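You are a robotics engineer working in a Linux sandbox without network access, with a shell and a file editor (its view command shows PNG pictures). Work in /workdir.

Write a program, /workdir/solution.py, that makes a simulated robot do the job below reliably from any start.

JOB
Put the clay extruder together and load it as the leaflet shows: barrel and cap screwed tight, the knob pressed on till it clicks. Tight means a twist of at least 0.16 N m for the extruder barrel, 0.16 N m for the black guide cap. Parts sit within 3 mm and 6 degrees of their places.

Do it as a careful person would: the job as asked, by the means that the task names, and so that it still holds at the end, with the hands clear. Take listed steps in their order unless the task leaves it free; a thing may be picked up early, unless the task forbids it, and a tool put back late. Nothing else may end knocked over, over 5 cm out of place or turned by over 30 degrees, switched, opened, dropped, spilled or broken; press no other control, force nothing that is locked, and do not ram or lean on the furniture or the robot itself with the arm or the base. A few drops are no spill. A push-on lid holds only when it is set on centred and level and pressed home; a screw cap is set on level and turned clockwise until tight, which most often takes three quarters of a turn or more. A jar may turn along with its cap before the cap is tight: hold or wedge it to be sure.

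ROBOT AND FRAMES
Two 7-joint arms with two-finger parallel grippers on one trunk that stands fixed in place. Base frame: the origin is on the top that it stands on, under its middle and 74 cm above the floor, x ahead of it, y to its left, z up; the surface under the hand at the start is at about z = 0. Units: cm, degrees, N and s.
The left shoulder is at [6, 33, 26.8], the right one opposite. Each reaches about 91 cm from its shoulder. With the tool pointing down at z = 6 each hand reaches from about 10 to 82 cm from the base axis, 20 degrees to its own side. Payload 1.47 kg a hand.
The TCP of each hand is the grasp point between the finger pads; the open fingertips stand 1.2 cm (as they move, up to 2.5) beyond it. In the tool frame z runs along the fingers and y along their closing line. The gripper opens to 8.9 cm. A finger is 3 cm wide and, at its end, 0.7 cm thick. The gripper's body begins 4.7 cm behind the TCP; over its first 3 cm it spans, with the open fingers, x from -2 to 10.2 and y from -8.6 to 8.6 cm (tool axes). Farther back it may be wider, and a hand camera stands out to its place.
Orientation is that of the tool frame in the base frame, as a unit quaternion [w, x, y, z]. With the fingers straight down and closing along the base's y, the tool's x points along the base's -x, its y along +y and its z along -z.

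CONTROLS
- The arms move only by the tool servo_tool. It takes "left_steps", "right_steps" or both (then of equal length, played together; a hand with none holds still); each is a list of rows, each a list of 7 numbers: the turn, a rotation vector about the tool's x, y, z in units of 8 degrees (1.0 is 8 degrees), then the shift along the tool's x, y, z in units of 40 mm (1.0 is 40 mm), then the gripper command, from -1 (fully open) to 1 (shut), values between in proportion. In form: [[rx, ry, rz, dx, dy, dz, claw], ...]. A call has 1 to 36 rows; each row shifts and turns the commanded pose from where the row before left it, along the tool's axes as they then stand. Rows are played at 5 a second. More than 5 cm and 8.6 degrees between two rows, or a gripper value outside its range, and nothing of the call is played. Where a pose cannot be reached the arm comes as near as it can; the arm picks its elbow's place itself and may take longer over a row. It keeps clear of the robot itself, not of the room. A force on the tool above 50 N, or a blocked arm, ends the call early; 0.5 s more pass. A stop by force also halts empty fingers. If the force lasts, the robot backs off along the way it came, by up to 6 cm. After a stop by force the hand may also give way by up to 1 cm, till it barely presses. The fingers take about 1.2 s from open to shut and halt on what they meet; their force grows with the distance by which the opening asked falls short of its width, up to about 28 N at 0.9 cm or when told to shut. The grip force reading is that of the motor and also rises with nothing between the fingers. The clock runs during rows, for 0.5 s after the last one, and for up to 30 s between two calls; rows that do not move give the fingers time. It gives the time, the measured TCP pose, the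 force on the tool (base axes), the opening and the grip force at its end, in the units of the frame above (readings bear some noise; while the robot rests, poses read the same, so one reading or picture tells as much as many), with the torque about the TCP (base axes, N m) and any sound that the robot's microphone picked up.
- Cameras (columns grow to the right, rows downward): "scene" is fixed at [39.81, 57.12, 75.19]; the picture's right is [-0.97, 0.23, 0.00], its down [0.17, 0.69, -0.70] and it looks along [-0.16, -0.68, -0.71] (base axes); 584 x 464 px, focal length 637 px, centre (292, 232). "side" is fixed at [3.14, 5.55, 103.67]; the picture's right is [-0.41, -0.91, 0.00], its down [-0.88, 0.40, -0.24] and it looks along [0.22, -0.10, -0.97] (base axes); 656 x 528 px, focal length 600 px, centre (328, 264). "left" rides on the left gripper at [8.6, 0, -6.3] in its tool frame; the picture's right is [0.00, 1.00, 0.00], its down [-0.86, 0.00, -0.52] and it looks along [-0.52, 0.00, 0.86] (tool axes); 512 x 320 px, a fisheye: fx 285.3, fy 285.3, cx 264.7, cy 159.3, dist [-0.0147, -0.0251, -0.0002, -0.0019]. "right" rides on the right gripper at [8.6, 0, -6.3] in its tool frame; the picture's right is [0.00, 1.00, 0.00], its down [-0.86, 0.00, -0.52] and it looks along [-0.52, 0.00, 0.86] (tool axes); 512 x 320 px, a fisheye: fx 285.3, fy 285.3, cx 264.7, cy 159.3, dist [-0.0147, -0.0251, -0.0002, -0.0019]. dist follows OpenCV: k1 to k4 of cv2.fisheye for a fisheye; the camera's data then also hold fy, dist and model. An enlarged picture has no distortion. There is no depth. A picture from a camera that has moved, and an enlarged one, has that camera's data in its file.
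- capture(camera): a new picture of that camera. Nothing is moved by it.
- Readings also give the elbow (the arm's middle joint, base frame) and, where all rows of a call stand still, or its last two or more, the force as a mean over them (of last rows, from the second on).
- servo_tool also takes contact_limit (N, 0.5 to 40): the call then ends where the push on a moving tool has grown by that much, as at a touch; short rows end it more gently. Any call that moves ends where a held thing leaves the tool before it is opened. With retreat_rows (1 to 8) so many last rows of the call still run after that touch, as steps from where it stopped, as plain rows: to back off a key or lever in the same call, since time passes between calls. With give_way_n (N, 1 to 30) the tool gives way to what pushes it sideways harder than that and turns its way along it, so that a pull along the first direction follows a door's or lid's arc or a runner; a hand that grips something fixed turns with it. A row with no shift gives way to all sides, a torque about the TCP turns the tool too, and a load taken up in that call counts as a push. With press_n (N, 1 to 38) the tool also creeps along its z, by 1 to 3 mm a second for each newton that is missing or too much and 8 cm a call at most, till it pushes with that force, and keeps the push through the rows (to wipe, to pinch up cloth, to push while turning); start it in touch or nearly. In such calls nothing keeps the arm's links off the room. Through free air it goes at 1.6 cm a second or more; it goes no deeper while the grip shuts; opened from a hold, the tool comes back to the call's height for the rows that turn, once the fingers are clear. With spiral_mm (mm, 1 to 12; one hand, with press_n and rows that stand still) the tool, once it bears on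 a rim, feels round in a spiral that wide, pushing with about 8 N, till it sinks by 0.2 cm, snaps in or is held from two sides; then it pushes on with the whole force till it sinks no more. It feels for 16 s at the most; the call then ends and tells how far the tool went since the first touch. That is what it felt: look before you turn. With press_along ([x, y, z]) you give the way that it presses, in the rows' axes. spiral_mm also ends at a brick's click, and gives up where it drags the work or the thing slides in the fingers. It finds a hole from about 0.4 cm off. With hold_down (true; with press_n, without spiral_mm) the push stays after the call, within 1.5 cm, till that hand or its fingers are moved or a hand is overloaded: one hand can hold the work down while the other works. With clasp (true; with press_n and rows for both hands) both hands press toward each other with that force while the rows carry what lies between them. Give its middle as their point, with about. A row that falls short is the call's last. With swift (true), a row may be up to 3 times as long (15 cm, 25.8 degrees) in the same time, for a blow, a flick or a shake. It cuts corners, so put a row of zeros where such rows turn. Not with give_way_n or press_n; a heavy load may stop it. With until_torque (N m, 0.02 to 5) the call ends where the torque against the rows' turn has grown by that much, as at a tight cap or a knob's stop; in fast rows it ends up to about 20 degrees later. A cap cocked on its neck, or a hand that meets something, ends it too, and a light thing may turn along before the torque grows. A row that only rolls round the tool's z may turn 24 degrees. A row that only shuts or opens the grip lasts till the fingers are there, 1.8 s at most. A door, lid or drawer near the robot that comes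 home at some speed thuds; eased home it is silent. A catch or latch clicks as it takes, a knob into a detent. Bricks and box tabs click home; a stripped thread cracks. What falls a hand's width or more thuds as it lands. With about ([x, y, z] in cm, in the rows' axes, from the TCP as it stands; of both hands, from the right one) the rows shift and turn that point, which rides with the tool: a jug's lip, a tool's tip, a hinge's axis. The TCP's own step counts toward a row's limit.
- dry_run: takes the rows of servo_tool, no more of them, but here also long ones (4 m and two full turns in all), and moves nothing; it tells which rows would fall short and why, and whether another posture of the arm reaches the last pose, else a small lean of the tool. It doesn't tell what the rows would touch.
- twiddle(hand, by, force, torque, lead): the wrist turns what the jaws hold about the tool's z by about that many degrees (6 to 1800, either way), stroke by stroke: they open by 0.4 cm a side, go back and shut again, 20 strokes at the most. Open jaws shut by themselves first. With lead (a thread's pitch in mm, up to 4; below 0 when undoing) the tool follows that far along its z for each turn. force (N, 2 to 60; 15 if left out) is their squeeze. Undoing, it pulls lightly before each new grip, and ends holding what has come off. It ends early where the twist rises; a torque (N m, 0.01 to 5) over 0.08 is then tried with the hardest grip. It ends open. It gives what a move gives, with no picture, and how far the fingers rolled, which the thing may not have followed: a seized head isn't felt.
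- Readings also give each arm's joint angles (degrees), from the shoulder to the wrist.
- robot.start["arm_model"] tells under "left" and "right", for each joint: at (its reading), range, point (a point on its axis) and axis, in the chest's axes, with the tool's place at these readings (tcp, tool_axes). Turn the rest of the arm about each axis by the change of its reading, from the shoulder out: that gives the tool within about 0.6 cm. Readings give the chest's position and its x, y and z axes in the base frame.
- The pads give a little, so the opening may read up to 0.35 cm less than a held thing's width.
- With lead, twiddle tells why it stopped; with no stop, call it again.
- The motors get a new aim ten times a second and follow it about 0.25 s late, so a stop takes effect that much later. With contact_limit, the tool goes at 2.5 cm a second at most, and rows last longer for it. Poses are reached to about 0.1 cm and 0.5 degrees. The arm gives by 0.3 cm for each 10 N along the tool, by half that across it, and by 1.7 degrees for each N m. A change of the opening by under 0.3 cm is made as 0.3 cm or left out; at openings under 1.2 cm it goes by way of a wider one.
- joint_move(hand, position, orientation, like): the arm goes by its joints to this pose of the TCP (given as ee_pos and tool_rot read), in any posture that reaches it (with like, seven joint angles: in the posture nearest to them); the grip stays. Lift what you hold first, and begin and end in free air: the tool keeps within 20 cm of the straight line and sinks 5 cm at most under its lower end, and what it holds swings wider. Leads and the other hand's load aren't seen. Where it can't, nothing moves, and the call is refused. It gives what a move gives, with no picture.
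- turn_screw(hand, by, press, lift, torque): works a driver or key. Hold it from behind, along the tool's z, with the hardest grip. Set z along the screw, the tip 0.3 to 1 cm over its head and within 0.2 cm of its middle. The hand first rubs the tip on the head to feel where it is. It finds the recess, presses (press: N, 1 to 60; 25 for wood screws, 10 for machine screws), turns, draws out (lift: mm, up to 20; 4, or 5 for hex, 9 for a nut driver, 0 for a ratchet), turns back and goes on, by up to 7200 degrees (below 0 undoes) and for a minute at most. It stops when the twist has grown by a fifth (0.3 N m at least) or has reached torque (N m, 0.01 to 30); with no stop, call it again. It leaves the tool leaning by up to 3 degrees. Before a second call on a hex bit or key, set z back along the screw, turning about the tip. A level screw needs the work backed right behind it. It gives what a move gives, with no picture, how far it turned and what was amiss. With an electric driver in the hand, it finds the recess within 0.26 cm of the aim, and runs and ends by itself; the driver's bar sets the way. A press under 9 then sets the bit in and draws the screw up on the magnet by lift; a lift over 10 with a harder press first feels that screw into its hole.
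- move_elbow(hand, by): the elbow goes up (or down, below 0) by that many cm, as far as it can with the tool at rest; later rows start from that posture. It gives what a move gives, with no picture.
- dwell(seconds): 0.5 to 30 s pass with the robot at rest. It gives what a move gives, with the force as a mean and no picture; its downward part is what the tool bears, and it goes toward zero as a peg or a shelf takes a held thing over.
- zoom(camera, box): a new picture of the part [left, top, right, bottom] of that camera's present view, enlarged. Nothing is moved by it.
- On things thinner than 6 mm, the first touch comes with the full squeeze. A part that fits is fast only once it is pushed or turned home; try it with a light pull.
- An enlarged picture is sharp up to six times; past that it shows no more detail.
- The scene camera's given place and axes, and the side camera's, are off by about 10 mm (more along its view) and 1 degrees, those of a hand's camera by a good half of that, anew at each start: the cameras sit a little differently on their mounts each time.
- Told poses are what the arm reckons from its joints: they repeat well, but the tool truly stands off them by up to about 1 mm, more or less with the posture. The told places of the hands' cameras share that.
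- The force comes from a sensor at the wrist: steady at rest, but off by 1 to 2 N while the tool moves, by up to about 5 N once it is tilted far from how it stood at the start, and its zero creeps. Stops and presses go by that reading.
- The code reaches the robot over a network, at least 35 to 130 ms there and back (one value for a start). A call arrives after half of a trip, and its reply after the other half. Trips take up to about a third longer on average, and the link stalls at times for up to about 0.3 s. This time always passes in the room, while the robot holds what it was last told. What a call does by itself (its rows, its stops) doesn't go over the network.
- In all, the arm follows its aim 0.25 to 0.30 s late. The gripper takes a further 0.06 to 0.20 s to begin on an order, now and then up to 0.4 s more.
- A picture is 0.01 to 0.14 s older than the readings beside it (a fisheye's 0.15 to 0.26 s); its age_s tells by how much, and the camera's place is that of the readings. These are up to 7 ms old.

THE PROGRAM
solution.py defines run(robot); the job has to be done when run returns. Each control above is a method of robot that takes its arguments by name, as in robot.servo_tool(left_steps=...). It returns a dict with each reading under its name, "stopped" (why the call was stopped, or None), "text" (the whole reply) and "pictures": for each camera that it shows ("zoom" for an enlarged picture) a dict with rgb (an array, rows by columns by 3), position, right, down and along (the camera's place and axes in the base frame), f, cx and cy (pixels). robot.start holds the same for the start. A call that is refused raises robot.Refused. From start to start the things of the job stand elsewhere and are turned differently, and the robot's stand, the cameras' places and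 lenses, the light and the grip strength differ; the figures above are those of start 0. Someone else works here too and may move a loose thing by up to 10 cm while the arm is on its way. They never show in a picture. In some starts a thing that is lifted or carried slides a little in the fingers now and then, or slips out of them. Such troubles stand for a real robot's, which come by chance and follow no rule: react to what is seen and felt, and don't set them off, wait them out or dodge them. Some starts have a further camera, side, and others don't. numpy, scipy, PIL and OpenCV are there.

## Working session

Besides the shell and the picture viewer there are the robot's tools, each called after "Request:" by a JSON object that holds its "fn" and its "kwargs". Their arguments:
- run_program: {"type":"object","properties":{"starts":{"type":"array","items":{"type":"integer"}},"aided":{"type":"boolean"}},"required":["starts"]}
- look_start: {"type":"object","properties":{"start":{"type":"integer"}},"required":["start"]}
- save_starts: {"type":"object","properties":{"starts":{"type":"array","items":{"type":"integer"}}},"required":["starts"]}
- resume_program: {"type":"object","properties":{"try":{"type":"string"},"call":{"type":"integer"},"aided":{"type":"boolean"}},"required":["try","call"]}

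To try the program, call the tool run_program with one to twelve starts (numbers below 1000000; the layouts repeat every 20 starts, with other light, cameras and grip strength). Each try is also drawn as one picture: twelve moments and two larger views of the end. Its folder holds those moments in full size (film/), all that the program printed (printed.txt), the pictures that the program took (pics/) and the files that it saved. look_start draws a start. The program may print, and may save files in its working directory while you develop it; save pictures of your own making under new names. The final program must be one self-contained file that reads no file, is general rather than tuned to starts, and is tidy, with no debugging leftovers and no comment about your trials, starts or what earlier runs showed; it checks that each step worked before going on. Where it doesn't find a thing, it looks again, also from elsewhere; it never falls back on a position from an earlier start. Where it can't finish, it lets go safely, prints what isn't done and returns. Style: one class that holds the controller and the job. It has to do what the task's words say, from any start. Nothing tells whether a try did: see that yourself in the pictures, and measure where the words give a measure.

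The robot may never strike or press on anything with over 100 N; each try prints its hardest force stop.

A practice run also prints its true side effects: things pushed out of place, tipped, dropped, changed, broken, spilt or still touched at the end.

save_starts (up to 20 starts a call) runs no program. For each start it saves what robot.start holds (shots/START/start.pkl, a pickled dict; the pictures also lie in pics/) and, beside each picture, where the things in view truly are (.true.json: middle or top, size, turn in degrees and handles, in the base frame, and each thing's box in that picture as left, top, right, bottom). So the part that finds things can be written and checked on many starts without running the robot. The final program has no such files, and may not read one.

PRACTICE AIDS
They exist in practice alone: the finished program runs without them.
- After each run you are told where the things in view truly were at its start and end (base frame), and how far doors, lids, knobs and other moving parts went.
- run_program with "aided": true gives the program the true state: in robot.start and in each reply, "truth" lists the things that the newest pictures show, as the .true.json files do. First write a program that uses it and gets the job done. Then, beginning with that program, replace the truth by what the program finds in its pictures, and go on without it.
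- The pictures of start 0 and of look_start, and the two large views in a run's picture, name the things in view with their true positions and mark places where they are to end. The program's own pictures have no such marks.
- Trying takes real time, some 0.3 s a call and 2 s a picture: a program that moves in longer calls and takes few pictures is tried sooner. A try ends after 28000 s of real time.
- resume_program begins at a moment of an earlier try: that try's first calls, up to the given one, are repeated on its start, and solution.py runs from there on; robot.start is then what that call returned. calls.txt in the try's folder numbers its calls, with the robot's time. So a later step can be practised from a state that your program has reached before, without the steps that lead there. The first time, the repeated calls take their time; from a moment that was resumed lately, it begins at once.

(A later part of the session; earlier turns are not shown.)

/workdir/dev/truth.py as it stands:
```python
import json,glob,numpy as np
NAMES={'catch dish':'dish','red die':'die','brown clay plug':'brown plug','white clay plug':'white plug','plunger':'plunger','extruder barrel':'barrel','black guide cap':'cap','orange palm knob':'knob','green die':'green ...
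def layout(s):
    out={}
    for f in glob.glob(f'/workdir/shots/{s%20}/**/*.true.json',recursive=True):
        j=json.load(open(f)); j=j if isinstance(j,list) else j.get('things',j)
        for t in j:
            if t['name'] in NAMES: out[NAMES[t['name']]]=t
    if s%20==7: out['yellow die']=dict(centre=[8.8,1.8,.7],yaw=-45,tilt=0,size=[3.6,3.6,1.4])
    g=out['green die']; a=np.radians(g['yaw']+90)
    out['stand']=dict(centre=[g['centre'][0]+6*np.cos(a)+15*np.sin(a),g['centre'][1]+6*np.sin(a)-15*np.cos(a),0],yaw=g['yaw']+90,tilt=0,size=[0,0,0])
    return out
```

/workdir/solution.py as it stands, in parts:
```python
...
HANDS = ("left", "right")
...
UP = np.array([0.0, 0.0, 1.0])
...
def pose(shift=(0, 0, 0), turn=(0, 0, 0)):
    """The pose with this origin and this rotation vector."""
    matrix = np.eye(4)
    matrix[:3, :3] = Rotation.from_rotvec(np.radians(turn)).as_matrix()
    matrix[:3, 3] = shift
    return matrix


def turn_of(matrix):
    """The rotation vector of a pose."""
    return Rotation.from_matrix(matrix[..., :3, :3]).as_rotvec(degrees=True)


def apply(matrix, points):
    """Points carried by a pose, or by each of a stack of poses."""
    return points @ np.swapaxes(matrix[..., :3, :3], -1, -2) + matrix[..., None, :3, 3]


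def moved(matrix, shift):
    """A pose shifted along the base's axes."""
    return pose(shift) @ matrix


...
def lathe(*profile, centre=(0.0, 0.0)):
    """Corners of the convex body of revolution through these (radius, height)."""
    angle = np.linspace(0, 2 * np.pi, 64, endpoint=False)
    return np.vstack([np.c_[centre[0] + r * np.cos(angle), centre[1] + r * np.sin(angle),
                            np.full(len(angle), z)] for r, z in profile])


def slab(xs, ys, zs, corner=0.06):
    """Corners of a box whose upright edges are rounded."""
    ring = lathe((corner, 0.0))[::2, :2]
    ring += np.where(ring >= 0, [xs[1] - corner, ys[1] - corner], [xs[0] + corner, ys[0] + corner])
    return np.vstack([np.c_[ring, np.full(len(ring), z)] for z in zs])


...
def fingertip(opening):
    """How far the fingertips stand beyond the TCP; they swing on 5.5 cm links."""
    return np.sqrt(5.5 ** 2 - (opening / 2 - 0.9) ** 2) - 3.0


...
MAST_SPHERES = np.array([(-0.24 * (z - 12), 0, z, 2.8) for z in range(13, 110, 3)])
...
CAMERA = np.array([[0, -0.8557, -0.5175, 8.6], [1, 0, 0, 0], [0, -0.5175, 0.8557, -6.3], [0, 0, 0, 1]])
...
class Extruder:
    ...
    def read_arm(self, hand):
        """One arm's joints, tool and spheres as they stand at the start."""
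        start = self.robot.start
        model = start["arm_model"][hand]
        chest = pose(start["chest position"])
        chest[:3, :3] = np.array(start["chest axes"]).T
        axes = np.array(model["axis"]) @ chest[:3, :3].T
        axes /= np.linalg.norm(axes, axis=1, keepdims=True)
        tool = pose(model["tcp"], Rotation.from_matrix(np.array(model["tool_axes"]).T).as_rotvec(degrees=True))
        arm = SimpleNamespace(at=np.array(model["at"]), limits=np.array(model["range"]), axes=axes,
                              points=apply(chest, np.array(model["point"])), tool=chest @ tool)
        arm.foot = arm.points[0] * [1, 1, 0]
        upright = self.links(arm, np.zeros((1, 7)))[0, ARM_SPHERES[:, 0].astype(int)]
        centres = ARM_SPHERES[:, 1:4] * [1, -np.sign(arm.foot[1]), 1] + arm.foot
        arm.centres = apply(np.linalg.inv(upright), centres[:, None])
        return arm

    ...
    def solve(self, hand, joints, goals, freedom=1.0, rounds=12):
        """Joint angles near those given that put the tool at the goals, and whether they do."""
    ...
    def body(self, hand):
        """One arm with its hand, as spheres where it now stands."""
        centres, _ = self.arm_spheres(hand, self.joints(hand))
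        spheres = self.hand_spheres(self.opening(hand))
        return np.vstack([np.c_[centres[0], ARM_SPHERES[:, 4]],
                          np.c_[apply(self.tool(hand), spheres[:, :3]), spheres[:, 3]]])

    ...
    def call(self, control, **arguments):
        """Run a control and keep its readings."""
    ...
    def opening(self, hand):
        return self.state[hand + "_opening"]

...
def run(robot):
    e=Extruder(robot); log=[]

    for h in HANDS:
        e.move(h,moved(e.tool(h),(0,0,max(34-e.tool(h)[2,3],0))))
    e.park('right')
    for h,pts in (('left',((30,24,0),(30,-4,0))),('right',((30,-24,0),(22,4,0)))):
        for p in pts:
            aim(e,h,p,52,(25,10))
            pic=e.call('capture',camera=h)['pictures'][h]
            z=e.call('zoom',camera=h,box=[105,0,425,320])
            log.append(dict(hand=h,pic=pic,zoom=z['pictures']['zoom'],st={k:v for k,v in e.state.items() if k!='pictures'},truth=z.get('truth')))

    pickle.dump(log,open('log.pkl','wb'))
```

View /workdir/runs/009_start24/film.png

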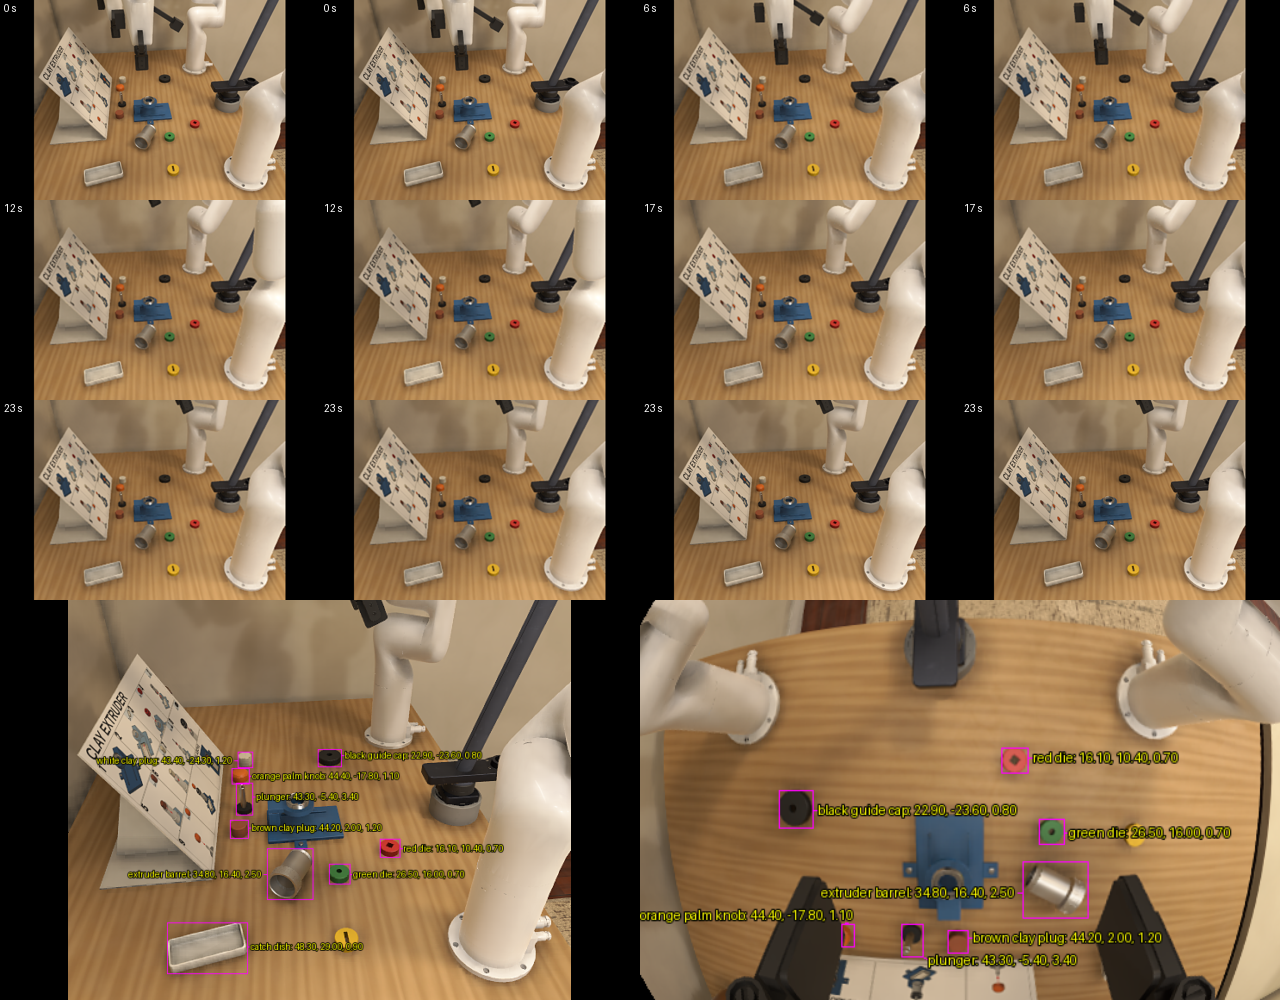

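```bash
cd /workdir && cat > src/b_parts.py <<'E'
# The fixed trunk and the arms' feet, as far as they hide the table from a camera.
TRUNK_SPHERES = np.array([(0, 0, z, 5.0) for z in (0, 3, 6, 8)] + [(x, 0, 11, 3.0) for x in (-6, -2, 2, 4.5)])


def circle(radius, height):
    return lathe((radius, height))


def shape(colour, pieces, marks=(), width=0.0, pinch=0.0, rests=((0, 0.0),), round_=True, coloured=None):
    """What is known of a thing.

    pieces: its convex solids, the first `coloured` of which have its colour; marks: flat
    outlines on it; width, pinch: how wide it is where it is gripped, and how high above its
    foot the fingertips then end; rests: the (tilt, height of its origin) in which it can lie.
    """
    corners = np.vstack(pieces)
    spheres = []
    for piece in pieces:
        low, high = piece.min(axis=0), piece.max(axis=0)
        radius = (high - low).min() / 2
        steps = [np.linspace(a + radius, b - radius, int(np.ceil((b - a) / radius - 2.1)) + 1 + (b - a > 2.1 * radius))
                 for a, b in zip(low, high)]
        centres = np.stack(np.meshgrid(*steps), axis=-1).reshape(-1, 3)
        if round_:
            spans = np.maximum(np.hypot(centres[:, :1], centres[:, 1:2]), 1e-6)
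            centres[:, :2] *= np.minimum(1, (high[0] - radius) / spans)
        spheres.append(np.c_[centres, np.full(len(centres), radius)])
    faces = [np.unique(ConvexHull(piece).equations.round(4), axis=0) for piece in pieces]
    return SimpleNamespace(colour=colour, pieces=pieces, marks=list(marks), width=width, pinch=pinch, rests=rests,
                           round=round_, coloured=coloured or len(pieces), corners=corners, faces=faces,
                           height=corners[:, 2].max(), spheres=np.vstack(spheres))


DISC = [lathe((1.7, 0), (1.8, 0.1), (1.8, 1.3), (1.7, 1.4))]
PLUG = [lathe((1.48, 0), (1.6, 0.12), (1.6, 2.3), (1.48, 2.42))]
SQUARE_HOLE = np.array([(x, y, 1.4) for x in (-0.6, 0.6) for y in (-0.6, 0.6)])
PARTS = {
    "dish": shape("pale", [np.vstack([slab((-5.37, 5.37), (-2.37, 2.37), (0,), 0.45),
                                      slab((-5.5, 5.5), (-2.5, 2.5), (0.2, 1.8), 0.58)])],
                  width=5.0, pinch=0.6, round_=False),
    "die": shape("red", DISC, [SQUARE_HOLE], 3.6, 0.7, ((0, 0.0), (90, 1.8))),
    "barrel": shape("pale", [lathe((2.6, 0), (2.7, 0.1), (2.7, 2.04), (2.2, 2.5)), lathe((2.2, 2.5), (2.2, 7.2)),
                             lathe((2.12, 7.2), (2.12, 8.0))], [circle(1.7, 8.0)], 4.4, 4.6,
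                    ((0, 0.0), (95, 2.85), (180, 8.0))),
    "brown plug": shape("brown", PLUG, (), 3.2, 1.0, ((0, 0.0), (90, 1.6))),
    "white plug": shape("pale", PLUG, (), 3.2, 1.0, ((0, 0.0), (90, 1.6))),
    "plunger": shape("black", [lathe((1.57, 0), (1.65, 0.08), (1.65, 1.07)), lathe((0.6, 1.07), (0.6, 5.9)),
                               lathe((0.4, 5.9), (0.4, 6.7), (0.3, 6.8))], (), 1.2, 2.4,
                     ((0, 0.0), (102, 1.84)), coloured=1),
    "cap": shape("black", [lathe((2.75, 0), (2.8, 0.05), (2.8, 1.55), (2.75, 1.6))], (), 5.6, 0.35,
                 ((0, 0.0), (90, 2.8))),
    "knob": shape("orange", [lathe((1.8, 0), (1.9, 0.1), (1.9, 1.48), (1.62, 1.97), (0.81, 2.14), (0.1, 2.2))], (),
                  3.8, 0.25, ((0, 0.0), (90, 1.9))),
    "green die": shape("green", DISC),
    "yellow die": shape("yellow", DISC),
    # The stand's origin is under its collar, and its x points to the post.
    "stand": shape("blue", [slab((-8.5, 6.2), (-5, 5), (0, 0.8)), slab((-1.12, 1.12), (-7.2, 7.2), (0, 0.62)),
                            slab((3.65, 5.8), (-1.53, 1.53), (0.8, 5.85)), slab((2.5, 5.8), (-1.53, 1.53), (4.85, 5.85)),
                            lathe((3.2, 4.85), (3.2, 5.85)), lathe((2.14, 5.85), (2.14, 6.85), (2.09, 6.9)),
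                            lathe((0.4, 0.62), (0.4, 0.9), centre=(0, 6.2)),
                            lathe((0.4, 0.62), (0.4, 0.9), centre=(0, -6.2))], round_=False, coloured=5),
}
LOOSE = [name for name in PARTS if name != "stand"]
# The leaflet's origin is the middle of its lower edge; its x points to its back.
LEAFLET = np.array([(x, y, z) for y in (-21, 21) for x, z in ((0, 0), (14.1, 26.5), (19.3, 26.5), (19.3, 0))])
# Colours as (red less green, blue less green, brightness), in logarithms and against the table's wood.
COLOURS = [("wood", 0, 0, 0), ("wood", 0, 0, -0.4), ("wood", -0.04, 0.06, 0), ("pale", -0.18, 0.26, 0.35),
           ("pale", -0.16, 0.22, 0.0), ("black", -0.2, 0.3, -0.6), ("black", -0.12, 0.2, -0.9),
           ("brown", 0.27, 0.03, -0.33), ("brown", 0.24, 0.04, -0.7), ("red", 0.5, 0.2, -0.3),
           ("red", 0.27, 0.2, -0.05), ("red", 0.55, 0.2, -0.7), ("orange", 0.37, -0.27, -0.1),
           ("orange", 0.25, -0.14, 0.05), ("green", -0.52, -0.05, -0.2), ("yellow", 0, -0.36, 0.05),
           ("blue", -0.46, 0.6, -0.15), ("blue", -0.46, 0.6, -0.6)]


class Extruder:
    """Controller and job."""

    def __init__(self, robot):
        self.robot = robot
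        self.state = robot.start
        self.random = np.random.default_rng(0)
        self.arms = {hand: self.read_arm(hand) for hand in HANDS}
        self.claws = {hand: -1.0 for hand in HANDS}
        self.loads = {hand: None for hand in HANDS}
        self.mounts = {hand: np.eye(4) for hand in HANDS}
        self.stands = {}
        self.rays = {}
        self.busy = None
        self.stand = self.leaflet = None
        self.things = {}
        self.fitted = {}
        self.start_discs = [(x, y, r + 2) for hand in HANDS for x, y, _, r in self.body(hand)]
E
cat > src/d_vision.py <<'E'

    # ---- pictures ----

    def view(self, hand, picture):
        """A hand camera's picture, with its lens and what the robot then hid."""
        camera = pose(picture["position"])
        camera[:3, :3] = Rotation.from_matrix(np.c_[picture["right"], picture["down"], picture["along"]]).as_matrix()
        bodies = [TRUNK_SPHERES, MAST_SPHERES] + [self.body(side) for side in HANDS]
        bodies += [[(*arm.foot, 6.4) for arm in self.arms.values()]]
        return SimpleNamespace(hand=hand, camera=camera, opening=self.opening(hand), bodies=np.vstack(bodies),
                               image=cv2.GaussianBlur(picture["rgb"].astype(np.float32), (0, 0), 0.8),
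                               focal=np.array([picture["f"], picture.get("fy", picture["f"])]),
                               centre=np.array([picture["cx"], picture["cy"]]) - 0.5,
                               dist=picture["dist"] if picture.get("model") == "fisheye" else None)

    def capture(self, hand):
        return self.view(hand, self.call("capture", camera=hand)["pictures"][hand])

    def zoom(self, hand, points):
        """An enlarged picture round these points."""
        lens = self.lenses[hand]
        local = apply(np.linalg.inv(self.tool(hand) @ CAMERA @ self.mounts[hand]), points)
        pixels = self.project(lens, local)
        size = np.array(lens.image.shape[1::-1])
        half = np.clip(0.55 * np.ptp(pixels, axis=0).max() + 10, 43, size.min() / 2)
        middle = np.clip((pixels.min(axis=0) + pixels.max(axis=0)) / 2, half, size - half)
        box = np.r_[middle - half, middle + half].round().astype(int).tolist()
        return self.view(hand, self.call("zoom", camera=hand, box=box)["pictures"]["zoom"])

    def eye(self, view):
        """Where the camera truly stood."""
        return view.camera @ self.mounts[view.hand]

    @staticmethod
    def project(view, points):
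        """Pixels of points that are given in the camera's frame."""
        if view.dist is None:
            return points[..., :2] / np.maximum(points[..., 2:], 0.1) * view.focal + view.centre
        span = np.maximum(np.hypot(points[..., :1], points[..., 1:2]), 1e-9)
        angle = np.minimum(np.arctan2(span, points[..., 2:]), 1.4)
        bent = angle * np.polyval([*view.dist[::-1], 1], angle ** 2)
        return points[..., :2] * bent / span * view.focal + view.centre

    def sight_lines(self, view):
        """For each pixel of a wide picture, its direction in the base frame."""
        if view.hand not in self.rays:
            rows, columns = np.indices(view.image.shape[:2])
            flat = (np.dstack([columns, rows]) - view.centre) / view.focal
            bent = np.maximum(np.linalg.norm(flat, axis=2, keepdims=True), 1e-9)
            angles = np.linspace(0, 1.4, 300)
            angle = np.interp(bent, angles * np.polyval([*view.dist[::-1], 1], angles ** 2), angles)
            self.rays[view.hand] = np.dstack([flat / bent * np.sin(angle), np.cos(angle)])
        return (self.rays[view.hand] @ self.eye(view)[:3, :3].T).astype(np.float32)

    @staticmethod
    def hidden(points, eye, faces, skin=0.02):
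        """Which points are hidden from the eye by a convex solid, less a skin."""
        height = points @ faces[:, :3].T + faces[:, 3] + skin
        rise = (eye - points) @ faces[:, :3].T
        crossing = -height / np.where(np.abs(rise) < 1e-9, 1e-9, rise)
        return (np.where(rise < 0, crossing, 0).max(axis=-1).clip(0)
                < np.where(rise >= 0, crossing, 1).min(axis=-1).clip(None, 1))

    # ---- fitting outlines ----

    def screens(self, view, others=()):
        """The fingers and these (name, pose), as convex solids in the camera's frame."""
        tip, pad = fingertip(view.opening), view.opening / 2
        finger = np.array([(x, y, z) for x in (-1.8, 1.8) for y, z in
                           ((pad - 0.15, tip + 0.2), (pad + 1.1, tip + 0.2), (pad - 0.15, tip - 7), (pad + 3.5, tip - 7))])
        tool = np.linalg.inv(CAMERA @ self.mounts[view.hand])
        solids = [ConvexHull(apply(tool, finger * [1, side, 1])).equations for side in (1, -1)]
        for name, at in others:
            solids += [(faces - [0, 0, 0, 0.15]) @ np.linalg.inv(at) @ self.eye(view) for faces in PARTS[name].faces]
        return solids

    def outline(self, view, part, local, screens):
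        """Visible points along a part's outlines (in its own frame), their pixels and their normals."""
        eye = np.linalg.inv(local)[:3, 3]
        found = []
        for index, piece in enumerate(part.pieces + part.marks):
            pixels = self.project(view, apply(local, piece))
            ring = cv2.convexHull(pixels.astype(np.float32), returnPoints=False)[:, 0]
            ring = np.r_[ring, ring[0]]
            sides = np.diff(pixels[ring], axis=0)
            lengths = np.linalg.norm(sides, axis=1) + 1e-9
            ends = np.r_[0, np.cumsum(lengths)]
            spots = np.arange(1, ends[-1], np.clip(ends[-1] / 40, 2, 6))
            side = np.searchsorted(ends, spots) - 1
            share = ((spots - ends[side]) / lengths[side])[:, None]
            points = piece[ring[side]] * (1 - share) + piece[ring[side + 1]] * share
            seen = np.ones(len(points), bool)
            for faces in part.faces[:index] + part.faces[index + 1:] + [faces @ local for faces in screens]:
                seen &= ~self.hidden(points, eye, faces)
            found.append(np.c_[points, sides[side, ::-1] * [1, -1] / lengths[side, None]][seen])
        points, normals = np.hsplit(np.vstack(found), [3])
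        pixels = self.project(view, apply(local, points))
        inside = ((pixels > 4) & (pixels < np.array(view.image.shape[1::-1]) - 5)).all(axis=1)
        return points[inside], pixels[inside], normals[inside]

    @staticmethod
    def edges(view, pixels, normals, reach):
        """How far along each normal the picture's nearest strong edge lies, and its weight."""
        steps = np.arange(-reach - 1.5, reach + 1.6, 0.5)
        lines = pixels[:, None] + steps[:, None] * normals[:, None]
        beside = normals[:, None, ::-1] * [1.5, -1.5]
        colours = sum(cv2.remap(view.image, (lines + side * beside).astype(np.float32), None, cv2.INTER_LINEAR,
                                borderMode=cv2.BORDER_REPLICATE) for side in (-1, 0, 1)) / 3
        slope, steps = np.linalg.norm(colours[:, 2:] - colours[:, :-2], axis=2), steps[1:-1]
        peak = (slope * np.exp(-0.5 * (steps / reach) ** 2))[:, 1:-1].argmax(axis=1) + 1
        before, top, after = (slope[np.arange(len(peak)), peak + shift] for shift in (-1, 0, 1))
        real = (top >= before) & (top >= after) & (top > 2.5)
        offsets = steps[peak] + 0.25 * real * (before - after) / np.minimum(before - 2 * top + after, -1e-6)
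        return offsets, np.minimum(top / 8, 1) * real

    def fit(self, part, views, screens, place, values, spreads, reach):
        """Adjust values till the part's outlines lie on the pictures' edges.

        place(values, index) is the part's pose in that view's camera frame; spreads say how far
        from zero each value is likely to be, and reach (cm) how far off the outline may start.
        Gives the values and the share of the outline that lies on an edge.
        """
        values, spreads = np.array(values, float), np.array(spreads, float)
        free = np.flatnonzero(spreads)
        stiffness = np.diag(spreads[free] ** -2.0)
        for shrink in (1, 0.8, 0.6, 0.4, 0.25, 0.15, 0.1):
            rows = []
            for index, view in enumerate(views):
                local = place(values, index)
                points, pixels, normals = self.outline(view, part, local, screens[index])
                if len(points) < 8:
                    continue
                scale = view.focal[0] / np.linalg.norm(apply(local, points), axis=1).mean()
                window = np.clip(reach * shrink * scale, 2.0, 40.0)
                offsets, weights = self.edges(view, pixels, normals, window)
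                nudged = np.array([place(values + 1e-3 * step, index) for step in np.eye(len(values))[free]])
                slopes = ((self.project(view, apply(nudged, points)) - pixels) * normals).sum(axis=2).T / 1e-3
                rows.append(np.c_[offsets, weights, np.full((len(points), 2), (window, max(0.03 * scale, 1.0))), slopes])
            if not rows:
                return values, 0.0
            rows = np.vstack(rows)
            offsets, weights, windows, slack = rows[:, :4].T
            slopes, misses = rows[:, 4:], np.zeros(len(rows))
            for _ in range(8):
                trust = 0.1 * weights / (1 + (misses / np.maximum(windows / 4, 0.7)) ** 2) ** 2
                step = np.linalg.solve(slopes.T @ (slopes * trust[:, None]) + stiffness,
                                       slopes.T @ (trust * offsets) - stiffness @ values[free])
                misses = offsets - slopes @ step
            values[free] += step
        return values, float(np.mean((np.abs(misses) < slack) & (weights > 0)))

    def refine(self, name, view, at, spreads, reach, others=(), axes=None):
        """A thing's pose as one picture shows it, and how well it fits.

        spreads: how far it may shift along and turn about the given axes (the base's if none).
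        """
        centre = moved(np.eye(4) if axes is None else pose(turn=turn_of(axes)),
                       apply(at, UP[None] * PARTS[name].height / 2)[0])
        own, camera = np.linalg.inv(centre) @ at, np.linalg.inv(self.eye(view)) @ centre
        values, quality = self.fit(PARTS[name], [view], [self.screens(view, others)],
                                   lambda values, _: camera @ pose(values[:3], values[3:]) @ own,
                                   np.zeros(6), spreads, reach)
        return centre @ pose(values[:3], values[3:]) @ own, quality

    # ---- finding things by colour and shape ----

    def colours(self, view):
        """For each pixel of a wide picture the name of its colour; empty where the table is hidden."""
        lines, eye = self.sight_lines(view), self.eye(view)[:3, 3]
        ground = eye - lines * eye[2] / np.minimum(lines[..., 2:], -1e-3)
        free = (ground[..., 0] > -6) & (np.hypot(ground[..., 0], ground[..., 1]) < 90) & (view.image.max(axis=2) > 4)
        spans = view.bodies[:, :3] - eye
        distances = np.linalg.norm(spans, axis=1)
        sines = (view.bodies[:, 3] + 0.15 + 0.008 * distances) / distances
        for span, distance, sine in zip(spans, distances, sines):
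            if sine < 0.9:
                free &= lines @ (span / distance).astype(np.float32) < np.sqrt(1 - sine ** 2)
        if self.leaflet is not None:
            faces = ConvexHull(apply(self.leaflet, LEAFLET)).equations
            free[free] = ~self.hidden(ground[free], eye, faces, -0.6)
        logs = np.log(view.image + 8)
        warmth = logs[..., 0] - logs[..., 2]
        if free.sum() < 1000:
            return np.full(free.shape, "")
        wood = (free & (np.abs(warmth - np.percentile(warmth[free], 80)) < 0.2)).astype(np.float32)[..., None]
        sums = cv2.resize(np.dstack([logs * wood, wood]), None, fx=0.125, fy=0.125, interpolation=cv2.INTER_AREA)
        sums = cv2.GaussianBlur(sums, (0, 0), 3) + 0.02 * sums.mean(axis=(0, 1))
        logs -= cv2.resize(sums[..., :3] / sums[..., 3:], free.shape[::-1])
        tints = np.dstack([logs[..., 0] - logs[..., 1], logs[..., 2] - logs[..., 1], logs.mean(axis=2)])
        distances = [(((tints - np.float32(tint)) * np.float32([1, 1, 0.3])) ** 2).sum(axis=2) for _, *tint in COLOURS]
        return np.where(free, np.array([name for name, *_ in COLOURS])[np.argmin(distances, axis=0)], "")

    def silhouette(self, view, pieces, at, margin=0.0):
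        """The window of a picture round some pieces, and each pixel's distance (cm) outside of them."""
        local = np.linalg.inv(self.eye(view)) @ at
        hulls = [cv2.convexHull((16 * self.project(view, apply(local, piece))).astype(np.int32)) for piece in pieces]
        scale = view.focal[0] / np.linalg.norm(local[:3, 3])
        spread = np.vstack(hulls)[:, 0] / 16
        size = view.image.shape[1::-1]
        low = np.clip(spread.min(axis=0) - margin * scale, 0, size).astype(int)
        high = np.clip(spread.max(axis=0) + margin * scale + 2, 0, size).astype(int)
        outside = np.ones(np.maximum(high - low, 1)[::-1], np.uint8)
        for hull in hulls:
            cv2.fillConvexPoly(outside, hull - 16 * low, 0, shift=4)
        distance = cv2.distanceTransform(outside, cv2.DIST_L2, 3)[:high[1] - low[1], :high[0] - low[0]] / scale
        whole = max(sum(cv2.contourArea(hull) for hull in hulls[:1]) / 256, np.sum(outside == 0), 1)
        return np.s_[low[1]:high[1], low[0]:high[0]], distance, whole

    def overlap(self, name, view, colours, at):
        """How well a thing's colour fills its silhouette and no more; how much of it is in view; a better pose."""
        part = PARTS[name]
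        window, distance, whole = self.silhouette(view, part.pieces[:part.coloured], at, 1.2)
        seen, alike = colours[window] != "", colours[window] == part.colour
        inside, near = seen & (distance == 0), alike & (distance < 1.2)
        if not (near.any() and inside.any()):
            return 0.0, inside.sum() / whole, at
        lines = view.lines[window]
        middle = apply(at, part.pieces[0]).mean(axis=0)[2] - self.eye(view)[2, 3]
        here, there = (lines[mask].mean(axis=0) for mask in (inside, near))
        better = moved(at, (there / there[2] - here / here[2]) * middle)
        return (inside & alike).sum() / (inside | near & (distance > 0.15)).sum(), inside.sum() / whole, better

    def cover(self, view, colours, name, at):
        """Strike a thing that is accounted for out of a picture's colours."""
        window, distance, _ = self.silhouette(view, PARTS[name].pieces, at, 0.5)
        colours[window][distance < 0.4] = ""

    @staticmethod
    def postures_at_rest(name, point):
        """Every way in which a thing may lie with its middle over a point."""
        part = PARTS[name]
        middle = UP * part.pieces[0][:, 2].max() / 2 if part.coloured == 1 else UP * part.height / 2
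        for tilt, height in part.rests:
            for yaw in (0,) if part.round and tilt % 180 == 0 else range(0, 360, 15):
                at = pose((*point[:2], height), (0, 0, yaw)) @ pose(turn=(0, tilt, 0))
                yield moved(at, -(at[:3, :3] @ middle) * [1, 1, 0])

    def spot(self, name, view, colours):
        """The best match for a thing in a wide picture, as (score, pose)."""
        part, eye = PARTS[name], self.eye(view)[:3, 3]
        mask = cv2.morphologyEx((colours == part.colour).astype(np.uint8), cv2.MORPH_OPEN, np.ones((3, 3)))
        _, _, boxes, centres = cv2.connectedComponentsWithStats(mask)
        size = np.prod(np.ptp(np.vstack(part.pieces[:part.coloured]), axis=0)[:2])
        guesses = []
        for box, (column, row) in zip(boxes[1:], centres[1:].astype(int)):
            line = view.lines[row, column]
            distance = (1.2 - eye[2]) / line[2]
            if 0.25 < box[4] * (distance / view.focal[0]) ** 2 / size < 3:
                for at in self.postures_at_rest(name, eye + distance * line):
                    at = self.overlap(name, view, colours, at)[2]
                    match, seen, at = self.overlap(name, view, colours, at)
                    guesses.append((match * min(seen + 0.1, 1), at))
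        best = (0.0, None)
        for match, at in sorted(guesses, key=lambda guess: -guess[0])[:4]:
            if match > 0.4:
                best = max(best, self.confirm(name, view, colours, at), key=lambda guess: guess[0])
        return best

    def confirm(self, name, view, colours, at):
        """Fit a thing on the table to a wide picture, from a pose nearby: (score, pose)."""
        at, quality = self.refine(name, view, at, (1, 1, 0, 0, 0, 10), 0.7)
        match, seen, _ = self.overlap(name, view, colours, at)
        return (match + quality) / 2 * min(seen + 0.1, 1), at
E
cat > build.sh <<'E'
#!/bin/sh
# build.sh [dev hook]: join the sources into solution.py
cd /workdir; cat src/*.py $1 > solution.py; python3 -c "import solution"
E
chmod +x build.sh
cat > dev/off.py <<'E'
import sys,pickle,glob,time,numpy as np,cv2
sys.path.insert(0,'/workdir'); sys.path.insert(0,'/workdir/dev')
from types import SimpleNamespace
import truth
np.set_printoptions(precision=2,suppress=True,linewidth=200)
S={}
exec(compile(''.join(open(f).read() for f in sorted(glob.glob('/workdir/src/*.py'))),'joined','exec'),S)
globals().update({k:v for k,v in S.items() if not k.startswith('__')})
def fresh(s):
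    st=pickle.load(open(f'/workdir/shots/{s%20}/start.pkl','rb'))
    return Extruder(SimpleNamespace(start=st))
def true_pose(n,t):
    if n=='leaflet': return pose((*t['centre'][:2],0),(0,0,t['yaw']+90))@pose((-9.65,0,0))
    if n=='stand': return pose(t['centre'],(0,0,t['yaw']))
    return pose(t['centre'],(0,0,t['yaw']+(90 if n=='dish' else 0)))@pose(turn=(0,t['tilt'],0))@pose((0,0,-PARTS[n].height/2))
def true_poses(s): return {n:true_pose(n,t) for n,t in truth.layout(s).items()}
PAL=dict(wood=(60,110,160),pale=(230,230,230),black=(40,40,40),brown=(20,50,110),red=(0,0,255),orange=(0,140,255),green=(0,200,0),yellow=(0,255,255),blue=(255,80,0))
def paint(c):
    im=np.zeros(c.shape+(3,),np.uint8)+np.uint8([120,0,120])
    for k,v in PAL.items(): im[c==k]=v
    return im
E
cat > tmp/t1.py <<'E'
import sys; sys.path.insert(0,'dev')
from off import *
ims=[]
for d in sorted(glob.glob('runs/009_*')+glob.glob('runs/010_*')):
    s=int(d[-2:]); e=fresh(s); T=true_poses(s); e.leaflet=T['leaflet']
    l=pickle.load(open(d+'/log.pkl','rb'))[[1,3][s%2]]
    e.state=l['st']; v=e.view(l['hand'],l['pic']); t=time.time(); c=e.colours(v); ims.append(paint(c))
print(time.time()-t, {n:len(p.spheres) for n,p in PARTS.items()})
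cv2.imwrite('tmp/g.png',np.vstack([np.hstack(ims[r:r+4]) for r in range(0,20,4)]))
E
python3 tmp/t1.py
```

```text
0.23145246505737305 {'dish': 78, 'die': 36, 'barrel': 149, 'brown plug': 9, 'white plug': 9, 'plunger': 60, 'cap': 49, 'knob': 16, 'green die': 36, 'yellow die': 36, 'stand': 1687}
```

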